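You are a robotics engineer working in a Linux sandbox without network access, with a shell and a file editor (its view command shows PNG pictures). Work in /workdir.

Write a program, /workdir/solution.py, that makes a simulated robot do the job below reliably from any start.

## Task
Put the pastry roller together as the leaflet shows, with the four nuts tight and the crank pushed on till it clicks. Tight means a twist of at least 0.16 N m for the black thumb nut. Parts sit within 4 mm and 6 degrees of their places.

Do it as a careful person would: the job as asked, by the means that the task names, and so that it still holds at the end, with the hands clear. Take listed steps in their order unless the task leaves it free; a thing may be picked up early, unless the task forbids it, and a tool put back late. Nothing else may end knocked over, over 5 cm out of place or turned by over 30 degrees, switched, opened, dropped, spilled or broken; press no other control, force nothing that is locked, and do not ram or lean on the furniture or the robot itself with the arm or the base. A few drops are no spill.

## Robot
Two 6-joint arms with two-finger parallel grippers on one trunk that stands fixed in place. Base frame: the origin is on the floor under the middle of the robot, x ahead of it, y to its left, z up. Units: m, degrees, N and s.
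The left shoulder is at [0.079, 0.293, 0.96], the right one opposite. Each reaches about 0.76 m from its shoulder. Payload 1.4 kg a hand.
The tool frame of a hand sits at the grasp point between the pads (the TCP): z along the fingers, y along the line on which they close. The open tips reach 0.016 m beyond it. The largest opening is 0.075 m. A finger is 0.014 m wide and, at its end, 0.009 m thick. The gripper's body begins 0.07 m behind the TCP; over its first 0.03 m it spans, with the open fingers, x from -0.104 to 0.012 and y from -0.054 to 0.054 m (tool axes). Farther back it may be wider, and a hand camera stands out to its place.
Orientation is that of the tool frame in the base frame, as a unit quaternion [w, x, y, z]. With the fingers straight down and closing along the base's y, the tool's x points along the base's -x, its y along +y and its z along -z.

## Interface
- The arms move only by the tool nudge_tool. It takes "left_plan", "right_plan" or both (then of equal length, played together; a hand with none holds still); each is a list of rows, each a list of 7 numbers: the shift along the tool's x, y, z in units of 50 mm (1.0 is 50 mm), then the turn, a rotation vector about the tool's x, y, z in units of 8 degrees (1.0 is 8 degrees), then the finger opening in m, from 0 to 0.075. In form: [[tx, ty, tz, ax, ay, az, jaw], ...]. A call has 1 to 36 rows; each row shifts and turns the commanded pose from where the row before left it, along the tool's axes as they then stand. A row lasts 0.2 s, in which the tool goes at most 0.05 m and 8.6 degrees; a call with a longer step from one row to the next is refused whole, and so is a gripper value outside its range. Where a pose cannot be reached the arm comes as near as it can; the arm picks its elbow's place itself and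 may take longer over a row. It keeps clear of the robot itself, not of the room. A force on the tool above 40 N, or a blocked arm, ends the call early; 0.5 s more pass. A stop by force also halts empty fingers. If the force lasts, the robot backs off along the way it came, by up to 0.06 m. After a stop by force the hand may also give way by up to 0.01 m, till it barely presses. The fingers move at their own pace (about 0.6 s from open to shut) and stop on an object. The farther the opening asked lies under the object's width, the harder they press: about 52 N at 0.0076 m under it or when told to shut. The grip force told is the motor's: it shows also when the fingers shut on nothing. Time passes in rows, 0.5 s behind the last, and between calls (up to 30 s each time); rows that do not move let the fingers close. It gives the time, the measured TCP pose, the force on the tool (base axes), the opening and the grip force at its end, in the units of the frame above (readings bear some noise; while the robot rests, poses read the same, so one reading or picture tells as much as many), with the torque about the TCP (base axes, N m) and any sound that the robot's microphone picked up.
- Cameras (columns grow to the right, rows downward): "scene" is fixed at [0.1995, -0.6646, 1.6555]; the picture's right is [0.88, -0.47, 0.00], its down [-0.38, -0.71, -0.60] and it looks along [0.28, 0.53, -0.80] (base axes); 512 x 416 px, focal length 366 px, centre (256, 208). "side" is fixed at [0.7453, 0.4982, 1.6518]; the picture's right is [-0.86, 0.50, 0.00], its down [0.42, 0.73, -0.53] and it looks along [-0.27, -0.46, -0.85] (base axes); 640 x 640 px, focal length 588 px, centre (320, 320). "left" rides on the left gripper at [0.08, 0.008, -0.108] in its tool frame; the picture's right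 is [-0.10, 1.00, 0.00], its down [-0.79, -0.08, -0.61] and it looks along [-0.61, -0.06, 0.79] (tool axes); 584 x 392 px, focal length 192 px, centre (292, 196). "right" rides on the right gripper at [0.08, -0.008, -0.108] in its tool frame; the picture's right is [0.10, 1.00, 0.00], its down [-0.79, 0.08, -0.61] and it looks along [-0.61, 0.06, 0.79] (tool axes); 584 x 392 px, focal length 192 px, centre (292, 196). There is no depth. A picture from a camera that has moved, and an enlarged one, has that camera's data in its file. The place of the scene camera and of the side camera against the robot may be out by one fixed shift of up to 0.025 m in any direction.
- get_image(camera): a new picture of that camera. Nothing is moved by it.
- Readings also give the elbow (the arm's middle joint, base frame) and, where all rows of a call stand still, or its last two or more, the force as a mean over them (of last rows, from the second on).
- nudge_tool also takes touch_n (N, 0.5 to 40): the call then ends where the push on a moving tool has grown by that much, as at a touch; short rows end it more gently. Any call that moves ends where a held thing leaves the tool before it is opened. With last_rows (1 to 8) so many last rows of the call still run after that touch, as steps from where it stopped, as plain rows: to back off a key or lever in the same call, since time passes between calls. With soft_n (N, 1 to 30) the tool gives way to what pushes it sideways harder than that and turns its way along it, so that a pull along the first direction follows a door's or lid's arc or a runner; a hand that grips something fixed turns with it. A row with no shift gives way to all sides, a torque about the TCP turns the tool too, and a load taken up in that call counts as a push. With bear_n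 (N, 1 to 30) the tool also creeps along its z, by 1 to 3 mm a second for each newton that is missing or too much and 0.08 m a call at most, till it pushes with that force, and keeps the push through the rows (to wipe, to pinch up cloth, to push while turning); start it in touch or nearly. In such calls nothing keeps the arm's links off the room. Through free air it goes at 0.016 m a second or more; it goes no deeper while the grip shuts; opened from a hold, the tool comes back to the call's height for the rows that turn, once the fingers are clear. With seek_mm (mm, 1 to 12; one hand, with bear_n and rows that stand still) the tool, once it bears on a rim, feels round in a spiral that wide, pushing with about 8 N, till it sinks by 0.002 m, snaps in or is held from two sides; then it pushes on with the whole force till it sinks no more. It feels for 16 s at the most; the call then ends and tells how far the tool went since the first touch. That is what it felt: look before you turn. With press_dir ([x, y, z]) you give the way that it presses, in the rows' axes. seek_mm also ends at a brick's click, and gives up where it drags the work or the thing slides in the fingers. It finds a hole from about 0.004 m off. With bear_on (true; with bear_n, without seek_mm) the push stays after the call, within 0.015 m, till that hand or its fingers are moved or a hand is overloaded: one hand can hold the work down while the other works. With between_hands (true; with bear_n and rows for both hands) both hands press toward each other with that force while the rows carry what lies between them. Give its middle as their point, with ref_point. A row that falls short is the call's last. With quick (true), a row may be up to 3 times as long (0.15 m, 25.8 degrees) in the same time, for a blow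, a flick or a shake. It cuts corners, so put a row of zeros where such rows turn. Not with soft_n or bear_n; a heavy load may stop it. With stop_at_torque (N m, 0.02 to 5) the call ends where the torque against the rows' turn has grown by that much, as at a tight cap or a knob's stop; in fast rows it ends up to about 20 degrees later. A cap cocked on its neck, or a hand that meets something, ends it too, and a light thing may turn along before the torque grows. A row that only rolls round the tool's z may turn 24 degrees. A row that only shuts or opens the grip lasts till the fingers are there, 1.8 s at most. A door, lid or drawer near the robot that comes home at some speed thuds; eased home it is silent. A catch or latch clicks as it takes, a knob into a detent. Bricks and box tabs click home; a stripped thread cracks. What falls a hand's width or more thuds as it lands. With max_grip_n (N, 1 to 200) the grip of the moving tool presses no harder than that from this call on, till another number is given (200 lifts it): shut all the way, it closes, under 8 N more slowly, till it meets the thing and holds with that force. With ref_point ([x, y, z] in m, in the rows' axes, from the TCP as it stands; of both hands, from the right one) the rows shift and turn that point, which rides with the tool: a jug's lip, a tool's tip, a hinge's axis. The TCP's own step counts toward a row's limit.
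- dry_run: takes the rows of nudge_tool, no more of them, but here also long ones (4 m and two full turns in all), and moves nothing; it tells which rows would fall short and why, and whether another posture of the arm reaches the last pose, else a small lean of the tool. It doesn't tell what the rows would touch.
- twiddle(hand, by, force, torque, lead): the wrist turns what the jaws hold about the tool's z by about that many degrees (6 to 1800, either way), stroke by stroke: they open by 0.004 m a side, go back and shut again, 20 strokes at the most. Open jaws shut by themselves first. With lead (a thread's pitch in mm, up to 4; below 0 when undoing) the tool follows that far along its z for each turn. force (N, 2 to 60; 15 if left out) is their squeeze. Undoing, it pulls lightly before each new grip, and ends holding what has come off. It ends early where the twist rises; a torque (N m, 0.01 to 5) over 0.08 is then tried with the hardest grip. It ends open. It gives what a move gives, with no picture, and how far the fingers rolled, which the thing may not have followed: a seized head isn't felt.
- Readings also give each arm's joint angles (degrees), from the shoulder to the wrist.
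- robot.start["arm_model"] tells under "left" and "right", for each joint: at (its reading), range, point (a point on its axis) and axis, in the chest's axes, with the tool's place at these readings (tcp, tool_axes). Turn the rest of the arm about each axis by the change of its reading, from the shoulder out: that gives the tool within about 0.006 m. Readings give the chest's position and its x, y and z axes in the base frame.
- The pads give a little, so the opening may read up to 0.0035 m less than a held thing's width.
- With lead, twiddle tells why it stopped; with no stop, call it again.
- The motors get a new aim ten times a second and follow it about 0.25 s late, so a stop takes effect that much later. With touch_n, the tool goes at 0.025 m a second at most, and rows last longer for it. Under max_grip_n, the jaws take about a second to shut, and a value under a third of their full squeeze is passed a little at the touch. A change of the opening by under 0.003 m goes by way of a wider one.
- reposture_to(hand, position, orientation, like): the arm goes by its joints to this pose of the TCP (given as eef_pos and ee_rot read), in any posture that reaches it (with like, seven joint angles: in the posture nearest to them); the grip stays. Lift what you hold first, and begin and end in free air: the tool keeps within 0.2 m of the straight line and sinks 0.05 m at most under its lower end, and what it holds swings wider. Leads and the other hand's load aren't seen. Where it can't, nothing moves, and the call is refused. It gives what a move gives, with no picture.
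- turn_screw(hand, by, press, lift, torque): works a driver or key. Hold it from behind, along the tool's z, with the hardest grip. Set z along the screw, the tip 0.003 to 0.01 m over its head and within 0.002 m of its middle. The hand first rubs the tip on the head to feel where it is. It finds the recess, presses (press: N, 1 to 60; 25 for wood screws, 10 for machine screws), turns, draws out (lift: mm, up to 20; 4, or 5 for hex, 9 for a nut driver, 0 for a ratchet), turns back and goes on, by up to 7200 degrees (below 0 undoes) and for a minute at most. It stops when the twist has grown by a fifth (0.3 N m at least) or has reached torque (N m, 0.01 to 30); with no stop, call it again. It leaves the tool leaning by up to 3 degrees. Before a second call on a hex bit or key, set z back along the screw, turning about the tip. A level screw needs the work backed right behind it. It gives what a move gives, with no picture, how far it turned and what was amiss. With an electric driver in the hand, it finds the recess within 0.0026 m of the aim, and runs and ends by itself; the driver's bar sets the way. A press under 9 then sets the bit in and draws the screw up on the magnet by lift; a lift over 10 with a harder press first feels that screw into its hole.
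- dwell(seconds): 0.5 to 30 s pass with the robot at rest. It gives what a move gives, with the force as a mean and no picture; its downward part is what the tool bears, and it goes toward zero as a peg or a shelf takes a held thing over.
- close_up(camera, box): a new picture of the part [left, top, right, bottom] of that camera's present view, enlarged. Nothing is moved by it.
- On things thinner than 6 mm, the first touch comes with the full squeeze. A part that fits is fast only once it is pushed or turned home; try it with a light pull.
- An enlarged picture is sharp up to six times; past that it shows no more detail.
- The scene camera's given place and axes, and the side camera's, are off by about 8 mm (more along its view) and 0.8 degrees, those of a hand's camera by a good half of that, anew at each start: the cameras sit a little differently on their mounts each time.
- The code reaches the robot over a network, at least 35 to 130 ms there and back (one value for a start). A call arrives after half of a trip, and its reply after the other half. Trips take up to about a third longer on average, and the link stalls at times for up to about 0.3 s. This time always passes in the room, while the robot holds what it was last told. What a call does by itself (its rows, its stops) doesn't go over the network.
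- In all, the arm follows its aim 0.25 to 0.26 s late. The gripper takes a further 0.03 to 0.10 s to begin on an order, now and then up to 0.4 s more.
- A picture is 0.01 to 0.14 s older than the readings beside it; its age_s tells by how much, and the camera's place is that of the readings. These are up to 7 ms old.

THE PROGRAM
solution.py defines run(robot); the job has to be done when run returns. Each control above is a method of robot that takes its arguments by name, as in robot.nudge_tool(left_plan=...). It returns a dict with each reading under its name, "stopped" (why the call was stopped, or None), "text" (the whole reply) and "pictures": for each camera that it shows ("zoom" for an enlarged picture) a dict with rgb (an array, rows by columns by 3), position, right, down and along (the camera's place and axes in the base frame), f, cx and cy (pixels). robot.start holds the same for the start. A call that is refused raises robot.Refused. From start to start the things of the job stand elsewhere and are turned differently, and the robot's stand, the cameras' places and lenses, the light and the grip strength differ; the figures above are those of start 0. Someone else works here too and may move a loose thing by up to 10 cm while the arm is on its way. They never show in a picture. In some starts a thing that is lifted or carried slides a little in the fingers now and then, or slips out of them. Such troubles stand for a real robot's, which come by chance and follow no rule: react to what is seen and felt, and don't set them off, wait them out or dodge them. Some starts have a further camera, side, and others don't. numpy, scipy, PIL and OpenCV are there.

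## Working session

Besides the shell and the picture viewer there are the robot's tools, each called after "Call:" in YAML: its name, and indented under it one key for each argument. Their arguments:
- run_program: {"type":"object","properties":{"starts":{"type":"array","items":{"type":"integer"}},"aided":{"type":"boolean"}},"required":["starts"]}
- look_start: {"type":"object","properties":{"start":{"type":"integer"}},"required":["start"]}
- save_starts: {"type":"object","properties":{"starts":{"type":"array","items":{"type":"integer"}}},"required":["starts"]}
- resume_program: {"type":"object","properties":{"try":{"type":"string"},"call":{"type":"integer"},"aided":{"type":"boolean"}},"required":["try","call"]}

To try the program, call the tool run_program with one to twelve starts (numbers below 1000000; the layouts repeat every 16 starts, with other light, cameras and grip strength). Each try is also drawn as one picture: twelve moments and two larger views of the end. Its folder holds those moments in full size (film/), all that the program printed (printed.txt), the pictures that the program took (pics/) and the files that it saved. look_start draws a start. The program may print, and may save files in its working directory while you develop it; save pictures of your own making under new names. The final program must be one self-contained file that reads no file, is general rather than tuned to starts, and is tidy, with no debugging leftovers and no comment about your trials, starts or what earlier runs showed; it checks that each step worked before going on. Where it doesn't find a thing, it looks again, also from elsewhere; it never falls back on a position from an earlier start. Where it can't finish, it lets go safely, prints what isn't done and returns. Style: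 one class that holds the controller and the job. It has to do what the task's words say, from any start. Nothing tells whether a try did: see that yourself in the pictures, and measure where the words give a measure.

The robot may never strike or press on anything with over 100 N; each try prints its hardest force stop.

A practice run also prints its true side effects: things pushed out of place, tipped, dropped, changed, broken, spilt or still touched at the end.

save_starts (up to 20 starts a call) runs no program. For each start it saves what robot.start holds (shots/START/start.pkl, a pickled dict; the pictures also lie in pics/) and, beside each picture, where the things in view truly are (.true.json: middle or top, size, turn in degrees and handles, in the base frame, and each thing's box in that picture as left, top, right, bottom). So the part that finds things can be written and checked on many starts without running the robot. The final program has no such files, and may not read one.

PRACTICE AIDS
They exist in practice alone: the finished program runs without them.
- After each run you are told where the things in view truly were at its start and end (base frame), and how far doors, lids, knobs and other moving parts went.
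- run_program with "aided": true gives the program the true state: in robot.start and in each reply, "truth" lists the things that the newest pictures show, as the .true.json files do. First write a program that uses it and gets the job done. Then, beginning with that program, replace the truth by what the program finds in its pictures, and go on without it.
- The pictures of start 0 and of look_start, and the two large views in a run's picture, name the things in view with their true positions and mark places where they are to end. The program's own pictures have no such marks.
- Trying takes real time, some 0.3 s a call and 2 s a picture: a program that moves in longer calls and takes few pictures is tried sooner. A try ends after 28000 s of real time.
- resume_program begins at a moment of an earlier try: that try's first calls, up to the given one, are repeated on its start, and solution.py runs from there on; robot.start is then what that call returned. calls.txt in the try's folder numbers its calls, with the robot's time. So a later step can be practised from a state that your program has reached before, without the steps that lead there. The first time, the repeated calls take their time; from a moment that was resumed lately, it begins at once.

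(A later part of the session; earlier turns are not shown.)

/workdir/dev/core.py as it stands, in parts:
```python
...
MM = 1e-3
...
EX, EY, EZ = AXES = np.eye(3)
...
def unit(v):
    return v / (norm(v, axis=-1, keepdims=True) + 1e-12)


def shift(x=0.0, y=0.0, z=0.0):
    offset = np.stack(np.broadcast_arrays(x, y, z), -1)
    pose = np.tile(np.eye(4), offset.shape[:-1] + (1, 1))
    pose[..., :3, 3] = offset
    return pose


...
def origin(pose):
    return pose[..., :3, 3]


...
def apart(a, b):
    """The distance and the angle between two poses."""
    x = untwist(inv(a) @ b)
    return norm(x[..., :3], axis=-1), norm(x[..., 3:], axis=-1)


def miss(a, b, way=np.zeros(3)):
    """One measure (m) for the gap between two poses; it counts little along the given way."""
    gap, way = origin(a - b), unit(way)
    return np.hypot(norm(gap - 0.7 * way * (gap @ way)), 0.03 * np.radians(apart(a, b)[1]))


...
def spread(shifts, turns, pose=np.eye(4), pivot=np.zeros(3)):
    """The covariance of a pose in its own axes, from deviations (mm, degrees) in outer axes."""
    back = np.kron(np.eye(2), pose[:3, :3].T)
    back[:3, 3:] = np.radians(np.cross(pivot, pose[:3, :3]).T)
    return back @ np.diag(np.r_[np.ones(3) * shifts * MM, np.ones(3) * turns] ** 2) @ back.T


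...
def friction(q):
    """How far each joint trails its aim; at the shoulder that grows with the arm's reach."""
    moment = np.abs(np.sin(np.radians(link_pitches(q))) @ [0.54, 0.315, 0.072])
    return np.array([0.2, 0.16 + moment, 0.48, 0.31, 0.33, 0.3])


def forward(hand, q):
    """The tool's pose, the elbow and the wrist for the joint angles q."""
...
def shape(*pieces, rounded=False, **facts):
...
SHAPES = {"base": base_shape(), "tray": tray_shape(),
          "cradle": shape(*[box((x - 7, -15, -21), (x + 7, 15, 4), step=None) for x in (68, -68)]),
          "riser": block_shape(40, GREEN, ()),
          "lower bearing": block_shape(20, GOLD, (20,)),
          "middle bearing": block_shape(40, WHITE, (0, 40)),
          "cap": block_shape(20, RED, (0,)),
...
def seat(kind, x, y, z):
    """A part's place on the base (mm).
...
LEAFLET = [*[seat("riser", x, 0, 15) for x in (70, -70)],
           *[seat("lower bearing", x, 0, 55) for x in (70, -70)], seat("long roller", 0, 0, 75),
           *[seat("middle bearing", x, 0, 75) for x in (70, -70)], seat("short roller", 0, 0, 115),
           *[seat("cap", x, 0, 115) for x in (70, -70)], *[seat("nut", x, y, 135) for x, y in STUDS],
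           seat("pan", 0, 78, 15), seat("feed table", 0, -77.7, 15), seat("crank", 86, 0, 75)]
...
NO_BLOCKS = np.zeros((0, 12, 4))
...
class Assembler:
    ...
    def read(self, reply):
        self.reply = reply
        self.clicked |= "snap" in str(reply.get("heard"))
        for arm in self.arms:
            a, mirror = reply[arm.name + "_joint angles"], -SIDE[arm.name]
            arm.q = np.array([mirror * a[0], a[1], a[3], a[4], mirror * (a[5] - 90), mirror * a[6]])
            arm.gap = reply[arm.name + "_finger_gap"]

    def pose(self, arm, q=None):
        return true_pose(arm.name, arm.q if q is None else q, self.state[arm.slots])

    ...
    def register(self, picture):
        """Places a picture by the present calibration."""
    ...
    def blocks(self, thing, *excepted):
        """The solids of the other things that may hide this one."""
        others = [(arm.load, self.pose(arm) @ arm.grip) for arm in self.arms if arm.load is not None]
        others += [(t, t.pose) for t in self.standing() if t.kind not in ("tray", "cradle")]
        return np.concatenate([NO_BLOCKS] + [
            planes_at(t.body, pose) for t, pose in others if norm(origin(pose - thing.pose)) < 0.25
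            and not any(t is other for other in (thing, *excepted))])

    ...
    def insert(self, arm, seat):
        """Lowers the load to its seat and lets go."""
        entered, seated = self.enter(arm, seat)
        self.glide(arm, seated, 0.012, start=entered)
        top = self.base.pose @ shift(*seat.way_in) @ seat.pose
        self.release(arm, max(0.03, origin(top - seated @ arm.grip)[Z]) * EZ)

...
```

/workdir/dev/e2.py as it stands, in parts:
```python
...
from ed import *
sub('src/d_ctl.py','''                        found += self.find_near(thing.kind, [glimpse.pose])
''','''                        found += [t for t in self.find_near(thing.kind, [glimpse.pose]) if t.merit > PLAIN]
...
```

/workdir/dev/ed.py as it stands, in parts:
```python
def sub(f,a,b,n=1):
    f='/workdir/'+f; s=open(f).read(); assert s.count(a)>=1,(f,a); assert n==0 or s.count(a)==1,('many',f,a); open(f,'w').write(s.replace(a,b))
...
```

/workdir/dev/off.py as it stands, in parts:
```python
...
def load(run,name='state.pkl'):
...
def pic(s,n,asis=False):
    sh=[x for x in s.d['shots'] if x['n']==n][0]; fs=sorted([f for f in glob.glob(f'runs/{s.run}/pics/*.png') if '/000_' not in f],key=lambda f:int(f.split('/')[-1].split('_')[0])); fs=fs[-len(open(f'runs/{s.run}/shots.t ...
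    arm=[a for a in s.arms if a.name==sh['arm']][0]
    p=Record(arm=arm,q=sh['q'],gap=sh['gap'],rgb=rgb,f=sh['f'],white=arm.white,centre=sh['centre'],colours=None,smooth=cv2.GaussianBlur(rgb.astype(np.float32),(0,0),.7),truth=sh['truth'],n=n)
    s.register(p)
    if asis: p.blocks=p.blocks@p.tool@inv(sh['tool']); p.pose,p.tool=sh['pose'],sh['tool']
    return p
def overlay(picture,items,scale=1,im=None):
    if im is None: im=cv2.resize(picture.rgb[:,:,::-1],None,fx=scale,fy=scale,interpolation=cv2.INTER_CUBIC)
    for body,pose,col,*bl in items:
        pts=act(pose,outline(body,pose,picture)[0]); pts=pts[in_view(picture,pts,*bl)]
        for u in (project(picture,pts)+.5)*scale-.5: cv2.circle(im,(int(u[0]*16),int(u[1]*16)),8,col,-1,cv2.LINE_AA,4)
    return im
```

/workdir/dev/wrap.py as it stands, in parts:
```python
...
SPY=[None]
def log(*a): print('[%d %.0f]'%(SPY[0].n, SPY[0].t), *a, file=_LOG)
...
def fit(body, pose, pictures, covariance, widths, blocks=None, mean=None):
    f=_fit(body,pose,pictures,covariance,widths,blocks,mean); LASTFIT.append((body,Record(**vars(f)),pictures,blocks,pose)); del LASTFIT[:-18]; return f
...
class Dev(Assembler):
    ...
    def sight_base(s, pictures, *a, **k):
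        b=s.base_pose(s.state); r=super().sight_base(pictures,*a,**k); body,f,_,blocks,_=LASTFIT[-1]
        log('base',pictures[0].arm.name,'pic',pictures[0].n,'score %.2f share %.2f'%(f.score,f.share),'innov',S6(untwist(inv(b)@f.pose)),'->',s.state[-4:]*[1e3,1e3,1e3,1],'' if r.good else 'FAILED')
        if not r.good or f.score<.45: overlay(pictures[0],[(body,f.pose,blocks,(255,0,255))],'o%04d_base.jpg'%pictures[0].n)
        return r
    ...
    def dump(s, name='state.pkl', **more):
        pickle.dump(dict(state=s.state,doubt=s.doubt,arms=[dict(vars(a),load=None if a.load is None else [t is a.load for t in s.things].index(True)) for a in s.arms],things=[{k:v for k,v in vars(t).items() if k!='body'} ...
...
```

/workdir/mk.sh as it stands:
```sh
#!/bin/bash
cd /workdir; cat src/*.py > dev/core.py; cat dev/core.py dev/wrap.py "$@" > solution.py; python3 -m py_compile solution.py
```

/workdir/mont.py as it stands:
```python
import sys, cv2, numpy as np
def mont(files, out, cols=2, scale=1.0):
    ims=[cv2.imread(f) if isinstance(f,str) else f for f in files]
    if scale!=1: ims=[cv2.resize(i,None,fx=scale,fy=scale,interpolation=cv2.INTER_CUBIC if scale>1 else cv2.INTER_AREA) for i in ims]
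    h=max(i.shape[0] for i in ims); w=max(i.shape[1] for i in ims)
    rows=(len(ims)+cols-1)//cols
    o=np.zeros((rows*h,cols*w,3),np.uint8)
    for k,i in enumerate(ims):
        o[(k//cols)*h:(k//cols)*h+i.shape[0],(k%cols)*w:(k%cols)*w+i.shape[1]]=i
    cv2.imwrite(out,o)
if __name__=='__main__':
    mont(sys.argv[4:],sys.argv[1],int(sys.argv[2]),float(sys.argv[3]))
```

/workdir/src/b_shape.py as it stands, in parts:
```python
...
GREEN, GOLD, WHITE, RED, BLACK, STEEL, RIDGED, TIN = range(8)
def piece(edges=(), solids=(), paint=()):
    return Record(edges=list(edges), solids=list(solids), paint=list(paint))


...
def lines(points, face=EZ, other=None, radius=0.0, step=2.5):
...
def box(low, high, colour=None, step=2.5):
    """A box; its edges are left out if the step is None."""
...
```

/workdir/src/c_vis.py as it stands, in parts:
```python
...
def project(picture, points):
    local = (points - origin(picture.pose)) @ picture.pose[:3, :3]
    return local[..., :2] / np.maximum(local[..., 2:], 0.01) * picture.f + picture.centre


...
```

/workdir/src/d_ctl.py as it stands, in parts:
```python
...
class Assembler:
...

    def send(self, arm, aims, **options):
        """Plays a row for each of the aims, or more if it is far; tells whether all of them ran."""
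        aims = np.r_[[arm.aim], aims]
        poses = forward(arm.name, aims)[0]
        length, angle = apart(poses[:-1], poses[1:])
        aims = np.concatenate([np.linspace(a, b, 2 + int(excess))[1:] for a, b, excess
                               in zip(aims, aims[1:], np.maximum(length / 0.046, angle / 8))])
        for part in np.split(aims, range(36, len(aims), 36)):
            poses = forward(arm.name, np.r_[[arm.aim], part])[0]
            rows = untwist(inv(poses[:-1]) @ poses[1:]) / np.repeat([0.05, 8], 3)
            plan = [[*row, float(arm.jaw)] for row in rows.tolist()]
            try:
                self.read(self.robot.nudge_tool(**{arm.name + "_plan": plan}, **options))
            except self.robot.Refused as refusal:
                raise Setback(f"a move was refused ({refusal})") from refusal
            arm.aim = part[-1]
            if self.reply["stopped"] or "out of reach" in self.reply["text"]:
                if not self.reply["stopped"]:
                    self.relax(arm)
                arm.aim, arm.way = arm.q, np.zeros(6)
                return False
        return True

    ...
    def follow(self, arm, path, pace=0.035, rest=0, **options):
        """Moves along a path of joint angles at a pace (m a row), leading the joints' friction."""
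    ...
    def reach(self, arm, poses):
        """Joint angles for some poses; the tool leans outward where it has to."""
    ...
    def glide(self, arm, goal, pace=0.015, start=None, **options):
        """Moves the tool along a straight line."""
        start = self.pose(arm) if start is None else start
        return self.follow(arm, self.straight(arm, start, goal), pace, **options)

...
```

View /tmp/m.jpg

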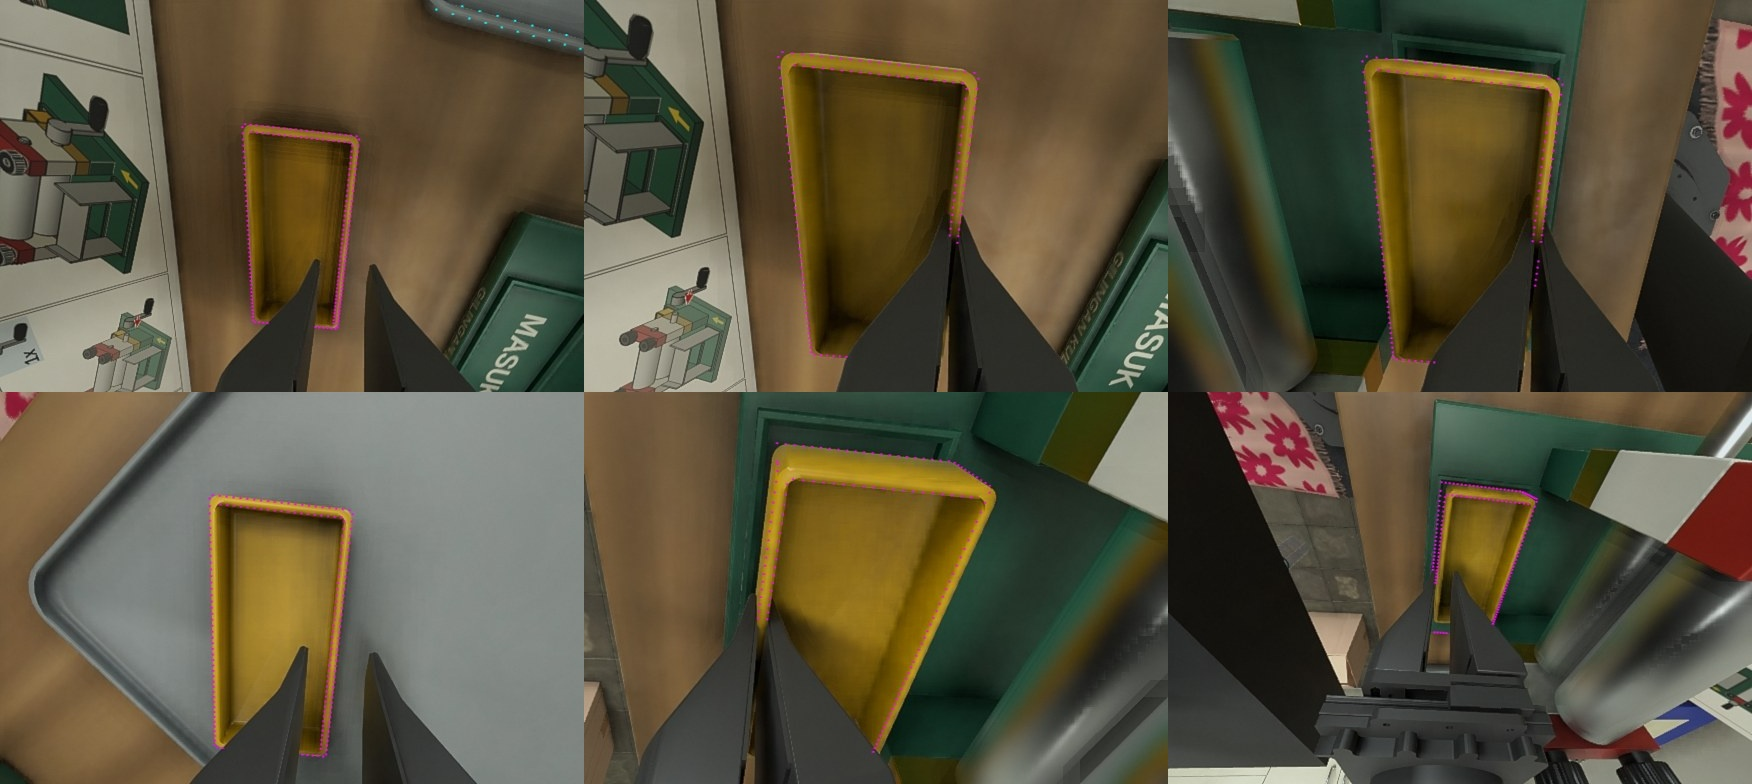

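```bash
cd /workdir; export OMP_NUM_THREADS=1; cat > /tmp/t.py <<'E'
import sys; sys.path.insert(0,'dev')
from off import *
s=load('051_start104','back801.pkl'); seat=LEAFLET[14]; body=SHAPES['pan']
for n in (792,801,797,799):
    try: p=pic(s,n)
    except Exception as e: print(n,e); continue
    f=s.sight_base([p]); p=s.register(p)
    im=overlay(p,[(s.base.body,f.pose,(0,255,255),NO_BLOCKS),(body,f.pose@seat.pose,(255,0,255),NO_BLOCKS)],scale=4)
    c=project(p,origin(f.pose@seat.pose)[None]+[0,0,.012])[0]*4; x,y=int(max(0,c[0]-400)),int(max(0,c[1]-400))
    im2=np.zeros((800,800,3),np.uint8); cr=im[y:y+800,x:x+800]; im2[:cr.shape[0],:cr.shape[1]]=cr; cv2.imwrite(f'/tmp/a{n}.jpg',im2)
E
python3 /tmp/t.py; python3 mont.py /tmp/m.jpg 2 1.0 /tmp/a792.jpg /tmp/a801.jpg /tmp/a797.jpg /tmp/a799.jpg; cat src/c_vis.py | sed -n 1,175p
```

```text
# -------------------------------------------------------------------------------------- vision
# A picture has rgb, f, centre, the camera's pose, and the planes of the solids that block its view.

def planes_at(body, pose):
    return body.planes @ inv(pose)


def hidden(planes, eye, points):
    """Which points lie behind or deep inside one of the solids."""
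    if not len(planes) or not len(points):
        return np.zeros(len(points), bool)
    rate = (planes[..., :3].reshape(-1, 3) @ (points - eye).T).reshape(len(planes), 12, -1)
    rate[np.abs(rate) < 1e-12] = 1e-12
    t = -(planes[..., :3] @ eye + planes[..., 3] + 0.4 * MM)[..., None] / rate
    enter, leave = np.where(rate < 0, t, 0).max(1), np.where(rate > 0, t, 1).min(1)
    return (enter < leave).any(0)


def project(picture, points):
    local = (points - origin(picture.pose)) @ picture.pose[:3, :3]
    return local[..., :2] / np.maximum(local[..., 2:], 0.01) * picture.f + picture.centre


def inside(picture, pixels, border=3):
    return ((pixels > border) & (pixels < np.array(picture.rgb.shape[1::-1]) - 1 - border)).all(-1)


def outline(body, pose, picture):
    """The points and tangents of the edges that face the camera, in the body's own frame."""
    eye, edges = origin(inv(pose) @ picture.pose), body.edges
    sight, tangent, radius = eye - edges[:, :3], edges[:, 3:6], edges[:, 12:]
    across = np.cross(tangent, sight)
    sine = np.clip(np.abs(radius) / (norm(across, axis=1, keepdims=True) + 1e-9), 0, 0.99)
    across, sight = unit(across), unit(sight)
    points = (edges[:, :3] + across * radius * np.sqrt(1 - sine ** 2)
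              + np.cross(across, tangent) * np.abs(radius) * sine)
    faces = (sight[:, None] * edges[:, 6:12].reshape(-1, 2, 3)).sum(2)
    facing = (faces.max(1) > 0.08) & (faces.min(1) < (0.1 if body.rounded else 2))
    seen = (facing | (radius[:, 0] != 0)) & (np.abs((sight * tangent).sum(1)) < 0.97)
    seen[seen] = ~hidden(body.planes, eye, points[seen])
    return points[seen], tangent[seen]


def in_view(picture, points, blocks=None):
    seen = inside(picture, project(picture, points))
    blocks = picture.blocks if blocks is None else np.concatenate([picture.blocks, blocks])
    seen[seen] = ~hidden(blocks, origin(picture.pose), points[seen])
    return seen


def painted(body, pose, picture):
    """The spots of paint that face the camera."""
    sight = unit(origin(inv(pose) @ picture.pose) - body.paint[:, :3])
    paint = body.paint[(sight * body.paint[:, 3:6]).sum(1) > 0.2]
    return paint[:, :3], paint[:, 6].astype(int)


def sample(image, pixels):
    pixels = pixels.astype(np.float32)
    return cv2.remap(image, pixels[..., 0], pixels[..., 1], cv2.INTER_LINEAR,
                     borderMode=cv2.BORDER_REPLICATE)


def edges_near(picture, pixels, tangents, reach):
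    """The offsets and strengths of the strongest picture edges across each model edge."""
    stride = max(1.0, reach / 12)
    steps = np.arange(-np.ceil(reach / stride) - 2, np.ceil(reach / stride) + 3) * stride
    across = pixels[:, None] + steps[:, None] * (tangents[:, ::-1] * [-1, 1])[:, None]
    colours = sum(sample(picture.smooth, across + k * tangents[:, None])
                  for k in (-1.5, 0, 1.5)) / 3
    slope = norm(colours[:, 2:] - colours[:, :-2], axis=2) / (norm(colours[:, 1:-1], axis=2) + 60)
    before, here, after = slope[:, :-2], slope[:, 1:-1], slope[:, 2:]
    peak = np.where((here > before) & (here >= after) & (here > 0.02), here, 0)
    bend = np.minimum(before - 2 * here + after, -1e-6)
    offsets = steps[2:-2] + stride * np.clip(0.5 * (before - after) / bend, -0.5, 0.5)
    best = np.argsort(-peak, 1)[:, :4]
    peak = np.take_along_axis(peak, best, 1)
    return np.take_along_axis(offsets, best, 1), peak ** 2 / (peak ** 2 + 0.07 ** 2)


def fit(body, pose, pictures, covariance, widths, blocks=None, mean=None):
    """Moves a body till its edges lie on those of the pictures.

    The widths (mm) are the ever narrower bands in which edges are looked for.  Gives the pose, the
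    share of the edges that were found, the share that was in view, and the pictures' information.
    """
    mean, stiffness = pose if mean is None else mean, inv(covariance)
    found = Record(pose=pose, score=0.0, share=0.0, information=np.zeros((6, 6)))
    for width in widths:
        bands, found.share = [], 0.0
        for picture in pictures:
            points, tangents = outline(body, pose, picture)
            seen = in_view(picture, act(pose, points), blocks)
            if seen.sum() < 8:
                continue
            found.share = max(found.share, seen.mean())
            points, tangents = points[seen], tangents[seen]
            pixels = project(picture, act(pose, points))
            along = unit(project(picture, act(pose, points + tangents * MM)) - pixels)
            depth = np.median(act(inv(picture.pose) @ pose, points)[:, 2])
            sigma = max(0.8, width * MM * picture.f / depth)
            offsets, strength = edges_near(picture, pixels, along, 2.5 * sigma + 1)
            across = along[:, ::-1] * [-1, 1]
            bands.append((picture, points, across, (pixels * across).sum(1)[:, None] + offsets,
                          strength, sigma))
        if not bands:
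            return found
        for _ in range(4):
            information, pull, support = np.zeros((6, 6)), np.zeros(6), []
            for picture, points, across, goals, strength, sigma in bands:
                to_camera = inv(picture.pose) @ pose
                local = act(to_camera, points)
                miss = goals - (project(picture, act(pose, points)) * across).sum(1)[:, None]
                votes = strength * np.exp(-0.5 * (miss / sigma) ** 2)
                total = votes.sum(1)
                weight = total / (total + 0.1) / sigma ** 2 / 3
                slope = np.c_[across, -(across * local[:, :2]).sum(1) / local[:, 2]]
                slope = picture.f / local[:, 2:] * slope @ to_camera[:3, :3]
                slope = np.c_[slope, np.radians(np.cross(points, slope))]
                information += slope.T @ (slope * weight[:, None])
                pull += slope.T @ (weight * (votes * miss).sum(1) / (total + 1e-12))
                support.append(votes.max(1))
            pull += stiffness @ untwist(inv(pose) @ mean)
            pose = pose @ twist(np.linalg.solve(information + stiffness, pull))
        found.pose, found.score, found.information = pose, np.concatenate(support).mean(), information
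    return found


def locate(body, pose, picture, covariance, blocks):
    """The best of several fits that begin as far around the pose as its covariance suggests."""
    best, deviations = None, np.linalg.cholesky(covariance).T
    for step in np.r_[np.zeros((1, 6)), deviations, -deviations]:
        if best and norm(act(twist(step), body.corners) - body.corners, axis=1).max() < 2.5 * MM:
            continue
        found = fit(body, pose @ twist(step), [picture], covariance, (3.5, 2, 1.2, 0.7, 0.45),
                    blocks, pose)
        if best is None or found.score > best.score + 0.01:
            best = found
    best.merit = best.score * (0.65 + 0.35 * colour_match(body, best.pose, picture, blocks))
    return best


def colour_maps(picture):
    """How much each pixel looks like each of the parts' colours."""
    if picture.colours is None:
        rgb = picture.smooth / picture.white + 4
        r, g, b = np.moveaxis(rgb, -1, 0)
        bright = rgb.max(-1) / np.percentile(rgb.max(-1), 70)
        pale = rgb.min(-1) / rgb.max(-1)
        rough = cv2.blur(np.abs(bright - cv2.blur(bright, (9, 9))), (11, 11))
        picture.colours = np.stack([
            ramp(g / r, 1.08, 1.3) * ramp(g / b, 0.9, 1.05),
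            ramp(g / r - b / g, 0.1, 0.25) * ramp(g / r, 0.5, 0.6) * ramp(g / r, 1.25, 1.1),
            ramp(pale, 0.65, 0.78) * ramp(bright, 0.6, 0.95),
            ramp(r / g, 1.7, 2.1),
            ramp(bright, 0.7, 0.45) * ramp(pale, 0.55, 0.7),
            ramp(pale, 0.5, 0.7),
            ramp(pale, 0.5, 0.7) * ramp(rough, 0.015, 0.045),
            ramp(b / r, 0.7, 1.0)]).astype(np.float32)
    return picture.colours


def colour_match(body, pose, picture, blocks=None):
    points, colours = painted(body, pose, picture)
    seen = in_view(picture, act(pose, points), blocks)
    if not seen.any():
        return 0.0
    u, v = project(picture, act(pose, points[seen])).round().astype(int).T
    return float(colour_maps(picture)[colours[seen], v, u].mean())


def edge_maps(picture, reach):
    """For eight directions: how strong an edge of that direction lies near each pixel."""
    level = norm(picture.smooth, axis=2) + 60
    dx, dy = (cv2.Sobel(picture.smooth, cv2.CV_32F, *order, ksize=1) for order in ((1, 0), (0, 1)))
```

View /tmp/m.jpg

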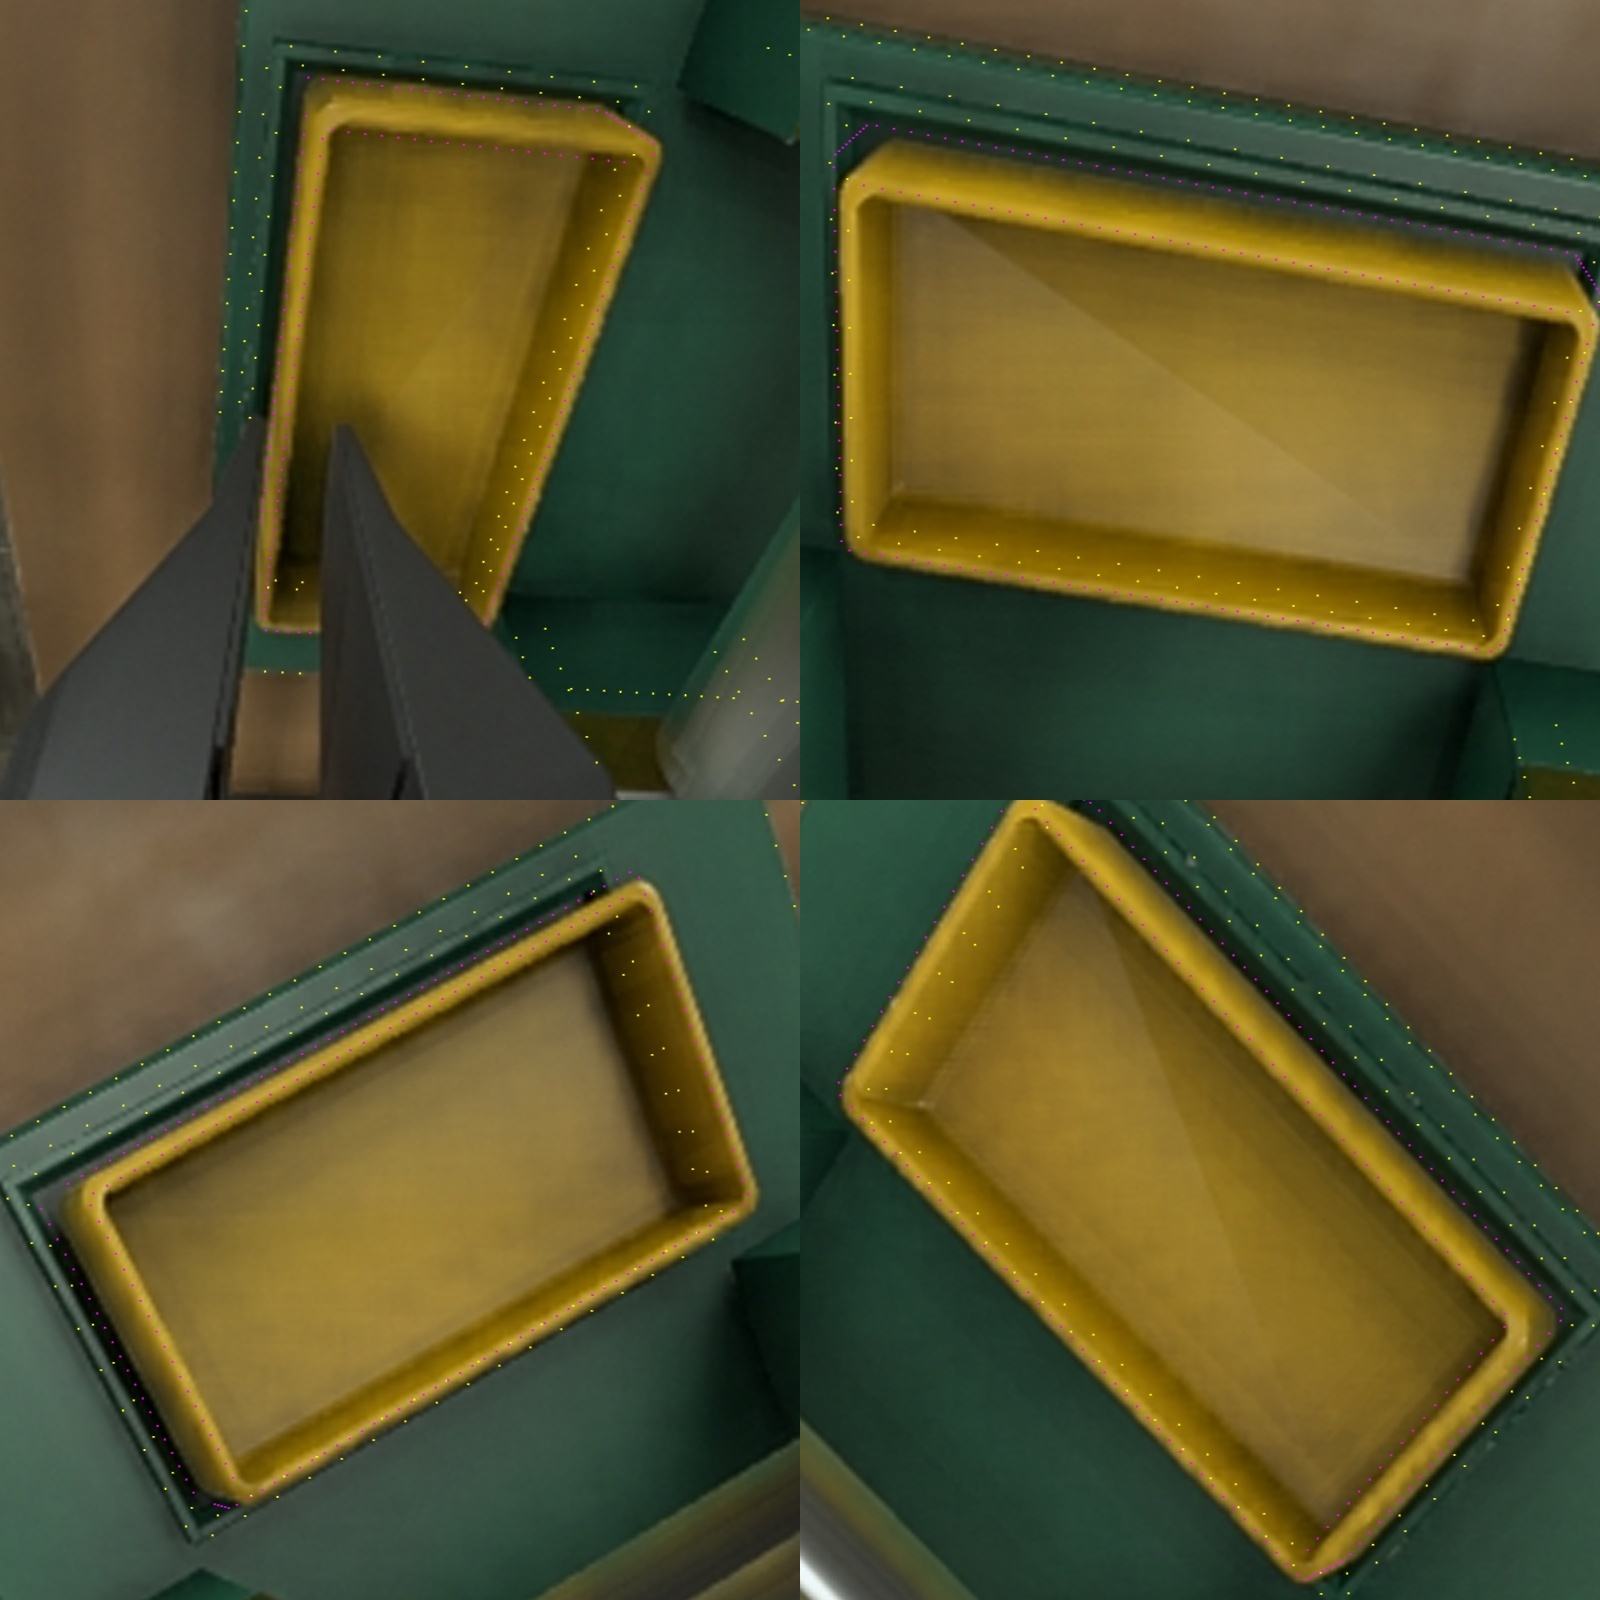

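```bash
cd /workdir; export OMP_NUM_THREADS=1; sed -n 20,92p src/b_shape.py; cat > dev/d29.py <<'E'
import sys; sys.path.insert(0,'dev')
from off import *
import re
def pan(hx=53.8,hy=26.8,z0=0.5,z1=25,ix=51,iy=24,iz=25,floor=None,cut=0):
    walls = [((-54, -27, 0), (54, -24, 25.5)), ((-54, 24, 0), (54, 27, 25.5)),
             ((-54, -27, 0), (-51, 27, 25.5)), ((51, -27, 0), (54, 27, 25.5))]
    outside = box((-hx, -hy, z0), (hx, hy, z1), GOLD)
    rim = np.array([(-ix, -iy, iz), (ix, -iy, iz), (ix, iy, iz), (-ix, iy, iz), (-ix, -iy, iz)])
    return shape(piece(outside.edges, paint=outside.paint),
                 *[lines([a, b], EZ, np.cross(EZ, unit(b - a))) for a, b in zip(rim, rim[1:])],
                 *[box(low, high, step=None) for low, high in walls],
                 rounded=True, anchor=(0, 0, 13, GOLD), period=180, grain=5)
def data():
    try: return pickle.load(open('/tmp/pan.pkl','rb'))
    except Exception: pass
    seats,hands=[],[]
    for run in sorted(glob.glob('runs/051_*')+glob.glob('runs/047_*')):
        pk=[f for f in glob.glob(run+'/s1[5-7].pkl')]
        if not pk: continue
        s=load(run[5:],sorted(pk)[0].split('/')[-1]); log=open(run+'/log.txt').read()
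        ns=[int(x) for x in re.findall(r'\[(\d+) \d+\] SEATED pan',log)]+([797,799] if '104' in run else [])
        th=[t for t in s.things if t.kind=='pan'][0]
        def slim(p): p.arm=None; p.truth=None; return p
        for n in ns:
            p=pic(s,n); f=s.sight_base([p]); s.register(p); seats.append((run,n,slim(p),f.pose@LEAFLET[14].pose,s.blocks(th)))
        grip=None
        for m in re.finditer(r'\[(\d+) \d+\] (inspect pan|PICK pan)',log):
            if m[2]=='inspect pan': hands.append((run,int(m[1]),slim(pic(s,int(m[1])))))
    pickle.dump((seats,hands),open('/tmp/pan.pkl','wb')); return seats,hands
if __name__=='__main__':
    seats,hands=data(); print(len(seats),len(hands))
    def score(**k):
        b=pan(**k); return np.mean([fit(b,T,[p],spread(np.array([2,2,.3]),np.array([.2,.2,1.5])),(2,1.2,.7,.45),bl).score for _,_,p,T,bl in seats])
    P=dict(hx=53.8,hy=26.8,z0=0.5,z1=25,ix=51,iy=24,iz=25); best=score(**P); print(best)
    for step in (1,.5,.25):
        for rep in range(2):
            for k in P:
                for d in (step,-step):
                    d*=2 if k[0]=='z' or k=='iz' else 1
                    while True:
                        Q=dict(P,**{k:P[k]+d}); v=score(**Q)
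                        if v>best+1e-3: P,best=Q,v
                        else: break
        print(P,best,flush=True)
E
time python3 dev/d29.py
```

```text
        edges += [np.r_[a + (b - a) * (k + 0.5) / count, unit(b - a), face,
                        face if other is None else other, radius] for k in range(count)]
    return piece(edges)


def rectangle(x0, x1, y0, y1, z, step=2.5):
    return lines([(x0, y0, z), (x1, y0, z), (x1, y1, z), (x0, y1, z), (x0, y0, z)], step=step)


def spokes(axis, count):
    angle = np.arange(count)[:, None] * 2 * np.pi / count
    return np.roll(np.abs(axis), 1) * np.cos(angle) + np.roll(np.abs(axis), 2) * np.sin(angle)


def ring(centre, face, radius, rim=False):
    return piece([np.r_[centre + radius * d, np.cross(face, d), face, d if rim else face, 0]
                  for d in spokes(face, max(12, round(2.2 * radius)))])


def spots(points, normal, colour):
    return piece(paint=[np.r_[p, normal, colour] for p in points])


def box(low, high, colour=None, step=2.5):
    """A box; its edges are left out if the step is None."""
    ends = np.array([low, high], float)
    pieces = [piece(solids=[np.stack(grid(*ends.T), 1)])]
    for axis in range(3):
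        u, v = (axis + 1) % 3, (axis + 2) % 3
        for i, j in zip(*grid((0, 1), (0, 1))) if step else ():
            edge = ends.copy()
            edge[:, u], edge[:, v] = ends[i, u], ends[j, v]
            pieces.append(lines(edge, AXES[u] * (2 * i - 1), AXES[v] * (2 * j - 1), step=step))
        for i in (0, 1) if colour is not None else ():
            where = [[i] if k == axis else (0.15, 0.38, 0.62, 0.85) if extent > 50 else (0.2, 0.8)
                     for k, extent in enumerate(ends[1] - ends[0])]
            pieces.append(spots(ends[0] + np.stack(grid(*where), 1) * (ends[1] - ends[0]),
                                AXES[axis] * (2 * i - 1), colour))
    return join(*pieces)


def rod(a, b, radius, colour=None, ends=(True, True), step=2.5):
    a, b = np.array(a, float), np.array(b, float)
    axis = unit(b - a)
    around = spokes(axis, 10)
    pieces = [piece(solids=[np.r_[a + radius * around, b + radius * around]])]
    pieces += [lines([a, b], np.zeros(3), radius=r, step=step) for r in (radius, -radius) if step]
    for end, face, drawn in zip((a, b), (-axis, axis), ends):
        if drawn:
            pieces.append(ring(end, face, radius, rim=True))
        if drawn and colour is not None:
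            pieces.append(spots(end + 0.7 * radius * around, face, colour))
    if colour is not None:
        pieces += [spots([a + (b - a) * k + radius * d for k in (0.3, 0.7)], d, colour)
                   for d in around]
    return join(*pieces)


def shape(*pieces, rounded=False, **facts):
    whole = join(*pieces)
    edges, paint = np.reshape(whole.edges, (-1, 13)), np.reshape(whole.paint, (-1, 7))
    edges[:, [0, 1, 2, 12]] *= MM
    paint[:, :3] *= MM
    solids = [np.array(corners, float) * MM for corners in whole.solids]
    planes = [np.resize(np.unique(ConvexHull(corners).equations.round(6), axis=0), (12, 4))
              for corners in solids]
    return Record(edges=edges, paint=paint, solids=solids, planes=np.reshape(planes, (-1, 12, 4)),
                  corners=np.concatenate(solids or [edges[:, :3]]),
                  skin=skin(solids, 7 * MM) if solids else None, rounded=rounded, **facts)


def combined(bodies):
    """The edges and solids of several bodies, each in its pose, as one body."""
25 78
0.5935386662296325
{'hx': 51.8, 'hy': 27.8, 'z0': -3.5, 'z1': 25, 'ix': 52, 'iy': 26, 'iz': 23} 0.7984007440098289
{'hx': 51.8, 'hy': 27.8, 'z0': -3.5, 'z1': 25, 'ix': 52, 'iy': 26, 'iz': 23} 0.7984007440098289
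{'hx': 51.55, 'hy': 27.8, 'z0': -3.5, 'z1': 25, 'ix': 52, 'iy': 26, 'iz': 23} 0.8042946282178326
real	1m44.490s
user	1m41.810s
sys	0m1.927s
```

```bash
cd /workdir; export OMP_NUM_THREADS=1; cat > /tmp/t.py <<'E'
import sys; sys.path.insert(0,'dev')
from d29 import *
seats,hands=data()
print([(r[9:],n) for r,n,p in hands])
fs=[]
for k,(r,n,p) in enumerate([h for h in hands if (h[0][14:],h[1]) in (('104',734),('104',785))]+hands[0:70:20]):
    cv2.imwrite(f'/tmp/b{k}.jpg',cv2.resize(p.rgb[:,:,::-1],None,fx=1.5,fy=1.5,interpolation=cv2.INTER_CUBIC))
E
python3 /tmp/t.py; python3 mont.py /tmp/m.jpg 2 1.0 /tmp/b[0-5].jpg; python3 - <<'E'
import json,glob
for f in sorted(glob.glob('/workdir/shots/*/*/*side*.true.json')+glob.glob('/workdir/shots/*/*side*.true.json'))[:1]:
    for t in json.load(open(f)):
        if 'pan' in str(t) or 'table' in str(t): print(t)
E
```

```text
[('start83', 684), ('start83', 687), ('start84', 783), ('start84', 785), ('start84', 788), ('start85', 736), ('start85', 738), ('start85', 742), ('start86', 721), ('start86', 723), ('start86', 727), ('start87', 683), ('start87', 686), ('start87', 689), ('start88', 739), ('start88', 741), ('start88', 744), ('start88', 747), ('start88', 750), ('start90', 1179), ('start90', 1194), ('start90', 1207), ('start90', 1229), ('start90', 1245), ('start90', 1247), ('start90', 1250), ('start91', 685), ('start91', 687), ('start91', 690), ('start92', 773), ('start92', 775), ('start92', 778), ('start100', 807), ('start100', 809), ('start100', 813), ('start104', 729), ('start104', 731), ('start104', 734), ('start104', 737), ('start104', 740), ('start104', 748), ('start104', 757), ('start104', 780), ('start104', 782), ('start104', 785), ('start104', 831), ('start104', 833), ('start105', 757), ('start105', 759), ('start105',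 762), ('start107', 738), ('start107', 742), ('start107', 745), ('start107', 749), ('start108', 699), ('start108', 701), ('start108', 705), ('start108', 708), ('start93', 733), ('start93', 735), ('start93', 740), ('start94', 695), ('start94', 698), ('start94', 701), ('start95', 942), ('start95', 944), ('start95', 947), ('start95', 950), ('start96', 797), ('start96', 799), ('start96', 802), ('start97', 769), ('start97', 771), ('start97', 776), ('start97', 783), ('start98', 748), ('start98', 750), ('start98', 756)]
```

View /tmp/m.jpg

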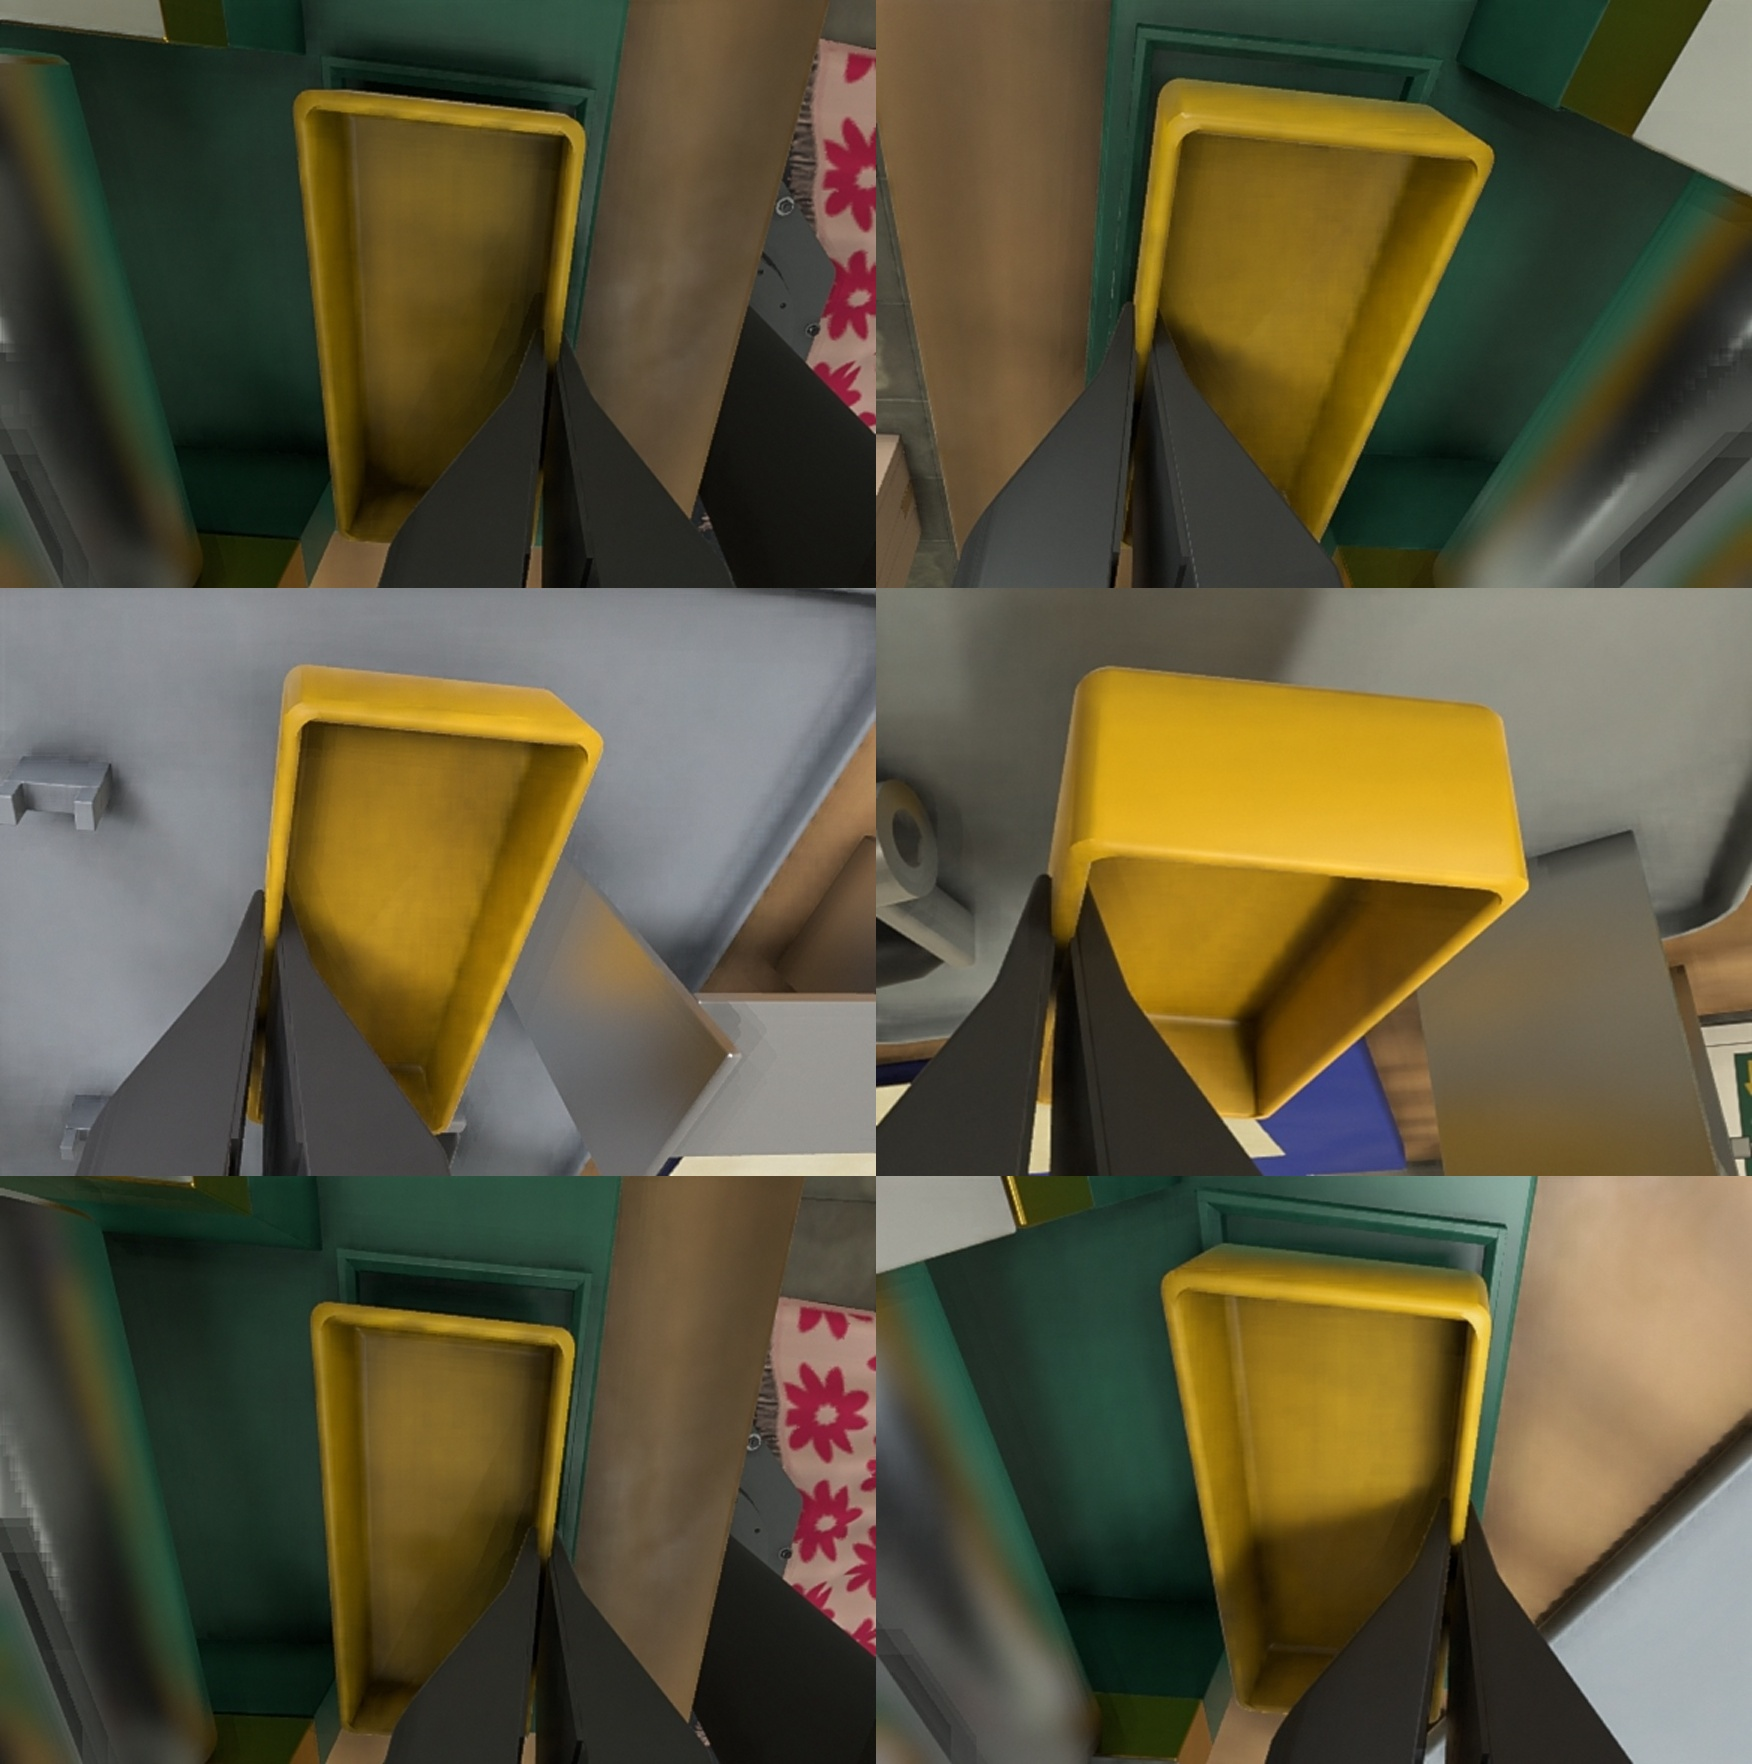

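```bash
cd /workdir; cat dev/r6.py; cat dev/ed.py; cat > /tmp/e.py <<'E'
import sys; sys.path.insert(0,'dev')
from ed import *
sub('src/d_ctl.py','''    def send(self, arm, aims, **options):
        """Plays a row for each of the aims, or more if it is far; tells whether all of them ran."""
        aims = np.r_[[arm.aim], aims]
        poses = forward(arm.name, aims)[0]
        length, angle = apart(poses[:-1], poses[1:])
        aims = np.concatenate([np.linspace(a, b, 2 + int(excess))[1:] for a, b, excess
                               in zip(aims, aims[1:], np.maximum(length / 0.046, angle / 8))])
''','''    def send(self, arm, aims, stride=90, **options):
        """Plays a row for each of the aims, or more if it is far or the big joints would turn by more
        than the stride; tells whether all of them ran."""
        aims = np.r_[[arm.aim], aims]
        poses = forward(arm.name, aims)[0]
        length, angle = apart(poses[:-1], poses[1:])
        excess = np.max([length / 0.046, angle / 8, np.abs(np.diff(aims.T[:3])).max(0) / stride], 0)
        aims = np.concatenate([np.linspace(a, b, 2 + int(count))[1:]
                               for a, b, count in zip(aims, aims[1:], excess)])
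''')
E
python3 /tmp/e.py; cat > dev/r22.py <<'E'
def run(robot):
    s=Dev(robot); arm=s.arms[1]; rng=np.random.default_rng(1)
    s.follow(arm,np.linspace(arm.q,[0,10,90,75,0,0],20))
    for q0 in ([10,52,36,72,-32,-52],[0,25,85,65,10,30]):
        q0=np.array(q0,float); s.follow(arm,np.linspace(arm.q,q0,20),rest=1); T0=s.pose(arm,q0)
        for stride in (90,0.8,0.35):
            arm.stickiness=np.full(6,.9); E=[]; t0=SPY[0].t
            for k in range(9):
                goal=shift(*rng.uniform(-5,5,3)*MM)@T0; e=[]
                for _ in range(3):
                    before=arm.way
                    s.glide(arm,goal,stride=stride)
                    overshoot=(arm.q-s.reach(arm,goal[None])[0])*(arm.way-before)/2
                    arm.stickiness=np.clip(arm.stickiness-.25*overshoot/friction(arm.q),.4,1.25)
                    e.append(miss(s.pose(arm),goal)*1e3)
                E.append(e)
            E=np.array(E); print(q0,stride,'mean',E.mean(0),'max',E.max(0),'best of 3',E.min(1).mean(),'time %.0f'%(SPY[0].t-t0),arm.stickiness)
E
./mk.sh dev/r22.py
```

```text
def run(robot):
    a=Dev(robot)
    try:
        a.work()
    except (Exception,Capped): print(traceback.format_exc()[-500:]); a.dump()
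    import resource; log('END cpu %.0f mem %.0f'%(time.process_time(),resource.getrusage(0).ru_maxrss/1e3))
def sub(f,a,b,n=1):
    f='/workdir/'+f; s=open(f).read(); assert s.count(a)>=1,(f,a); assert n==0 or s.count(a)==1,('many',f,a); open(f,'w').write(s.replace(a,b))
def span(f,a,b,new):
    f='/workdir/'+f; s=open(f).read(); i=s.index(a); j=s.index(b,i+1) if b else len(s); open(f,'w').write(s[:i]+new+s[j:])
```

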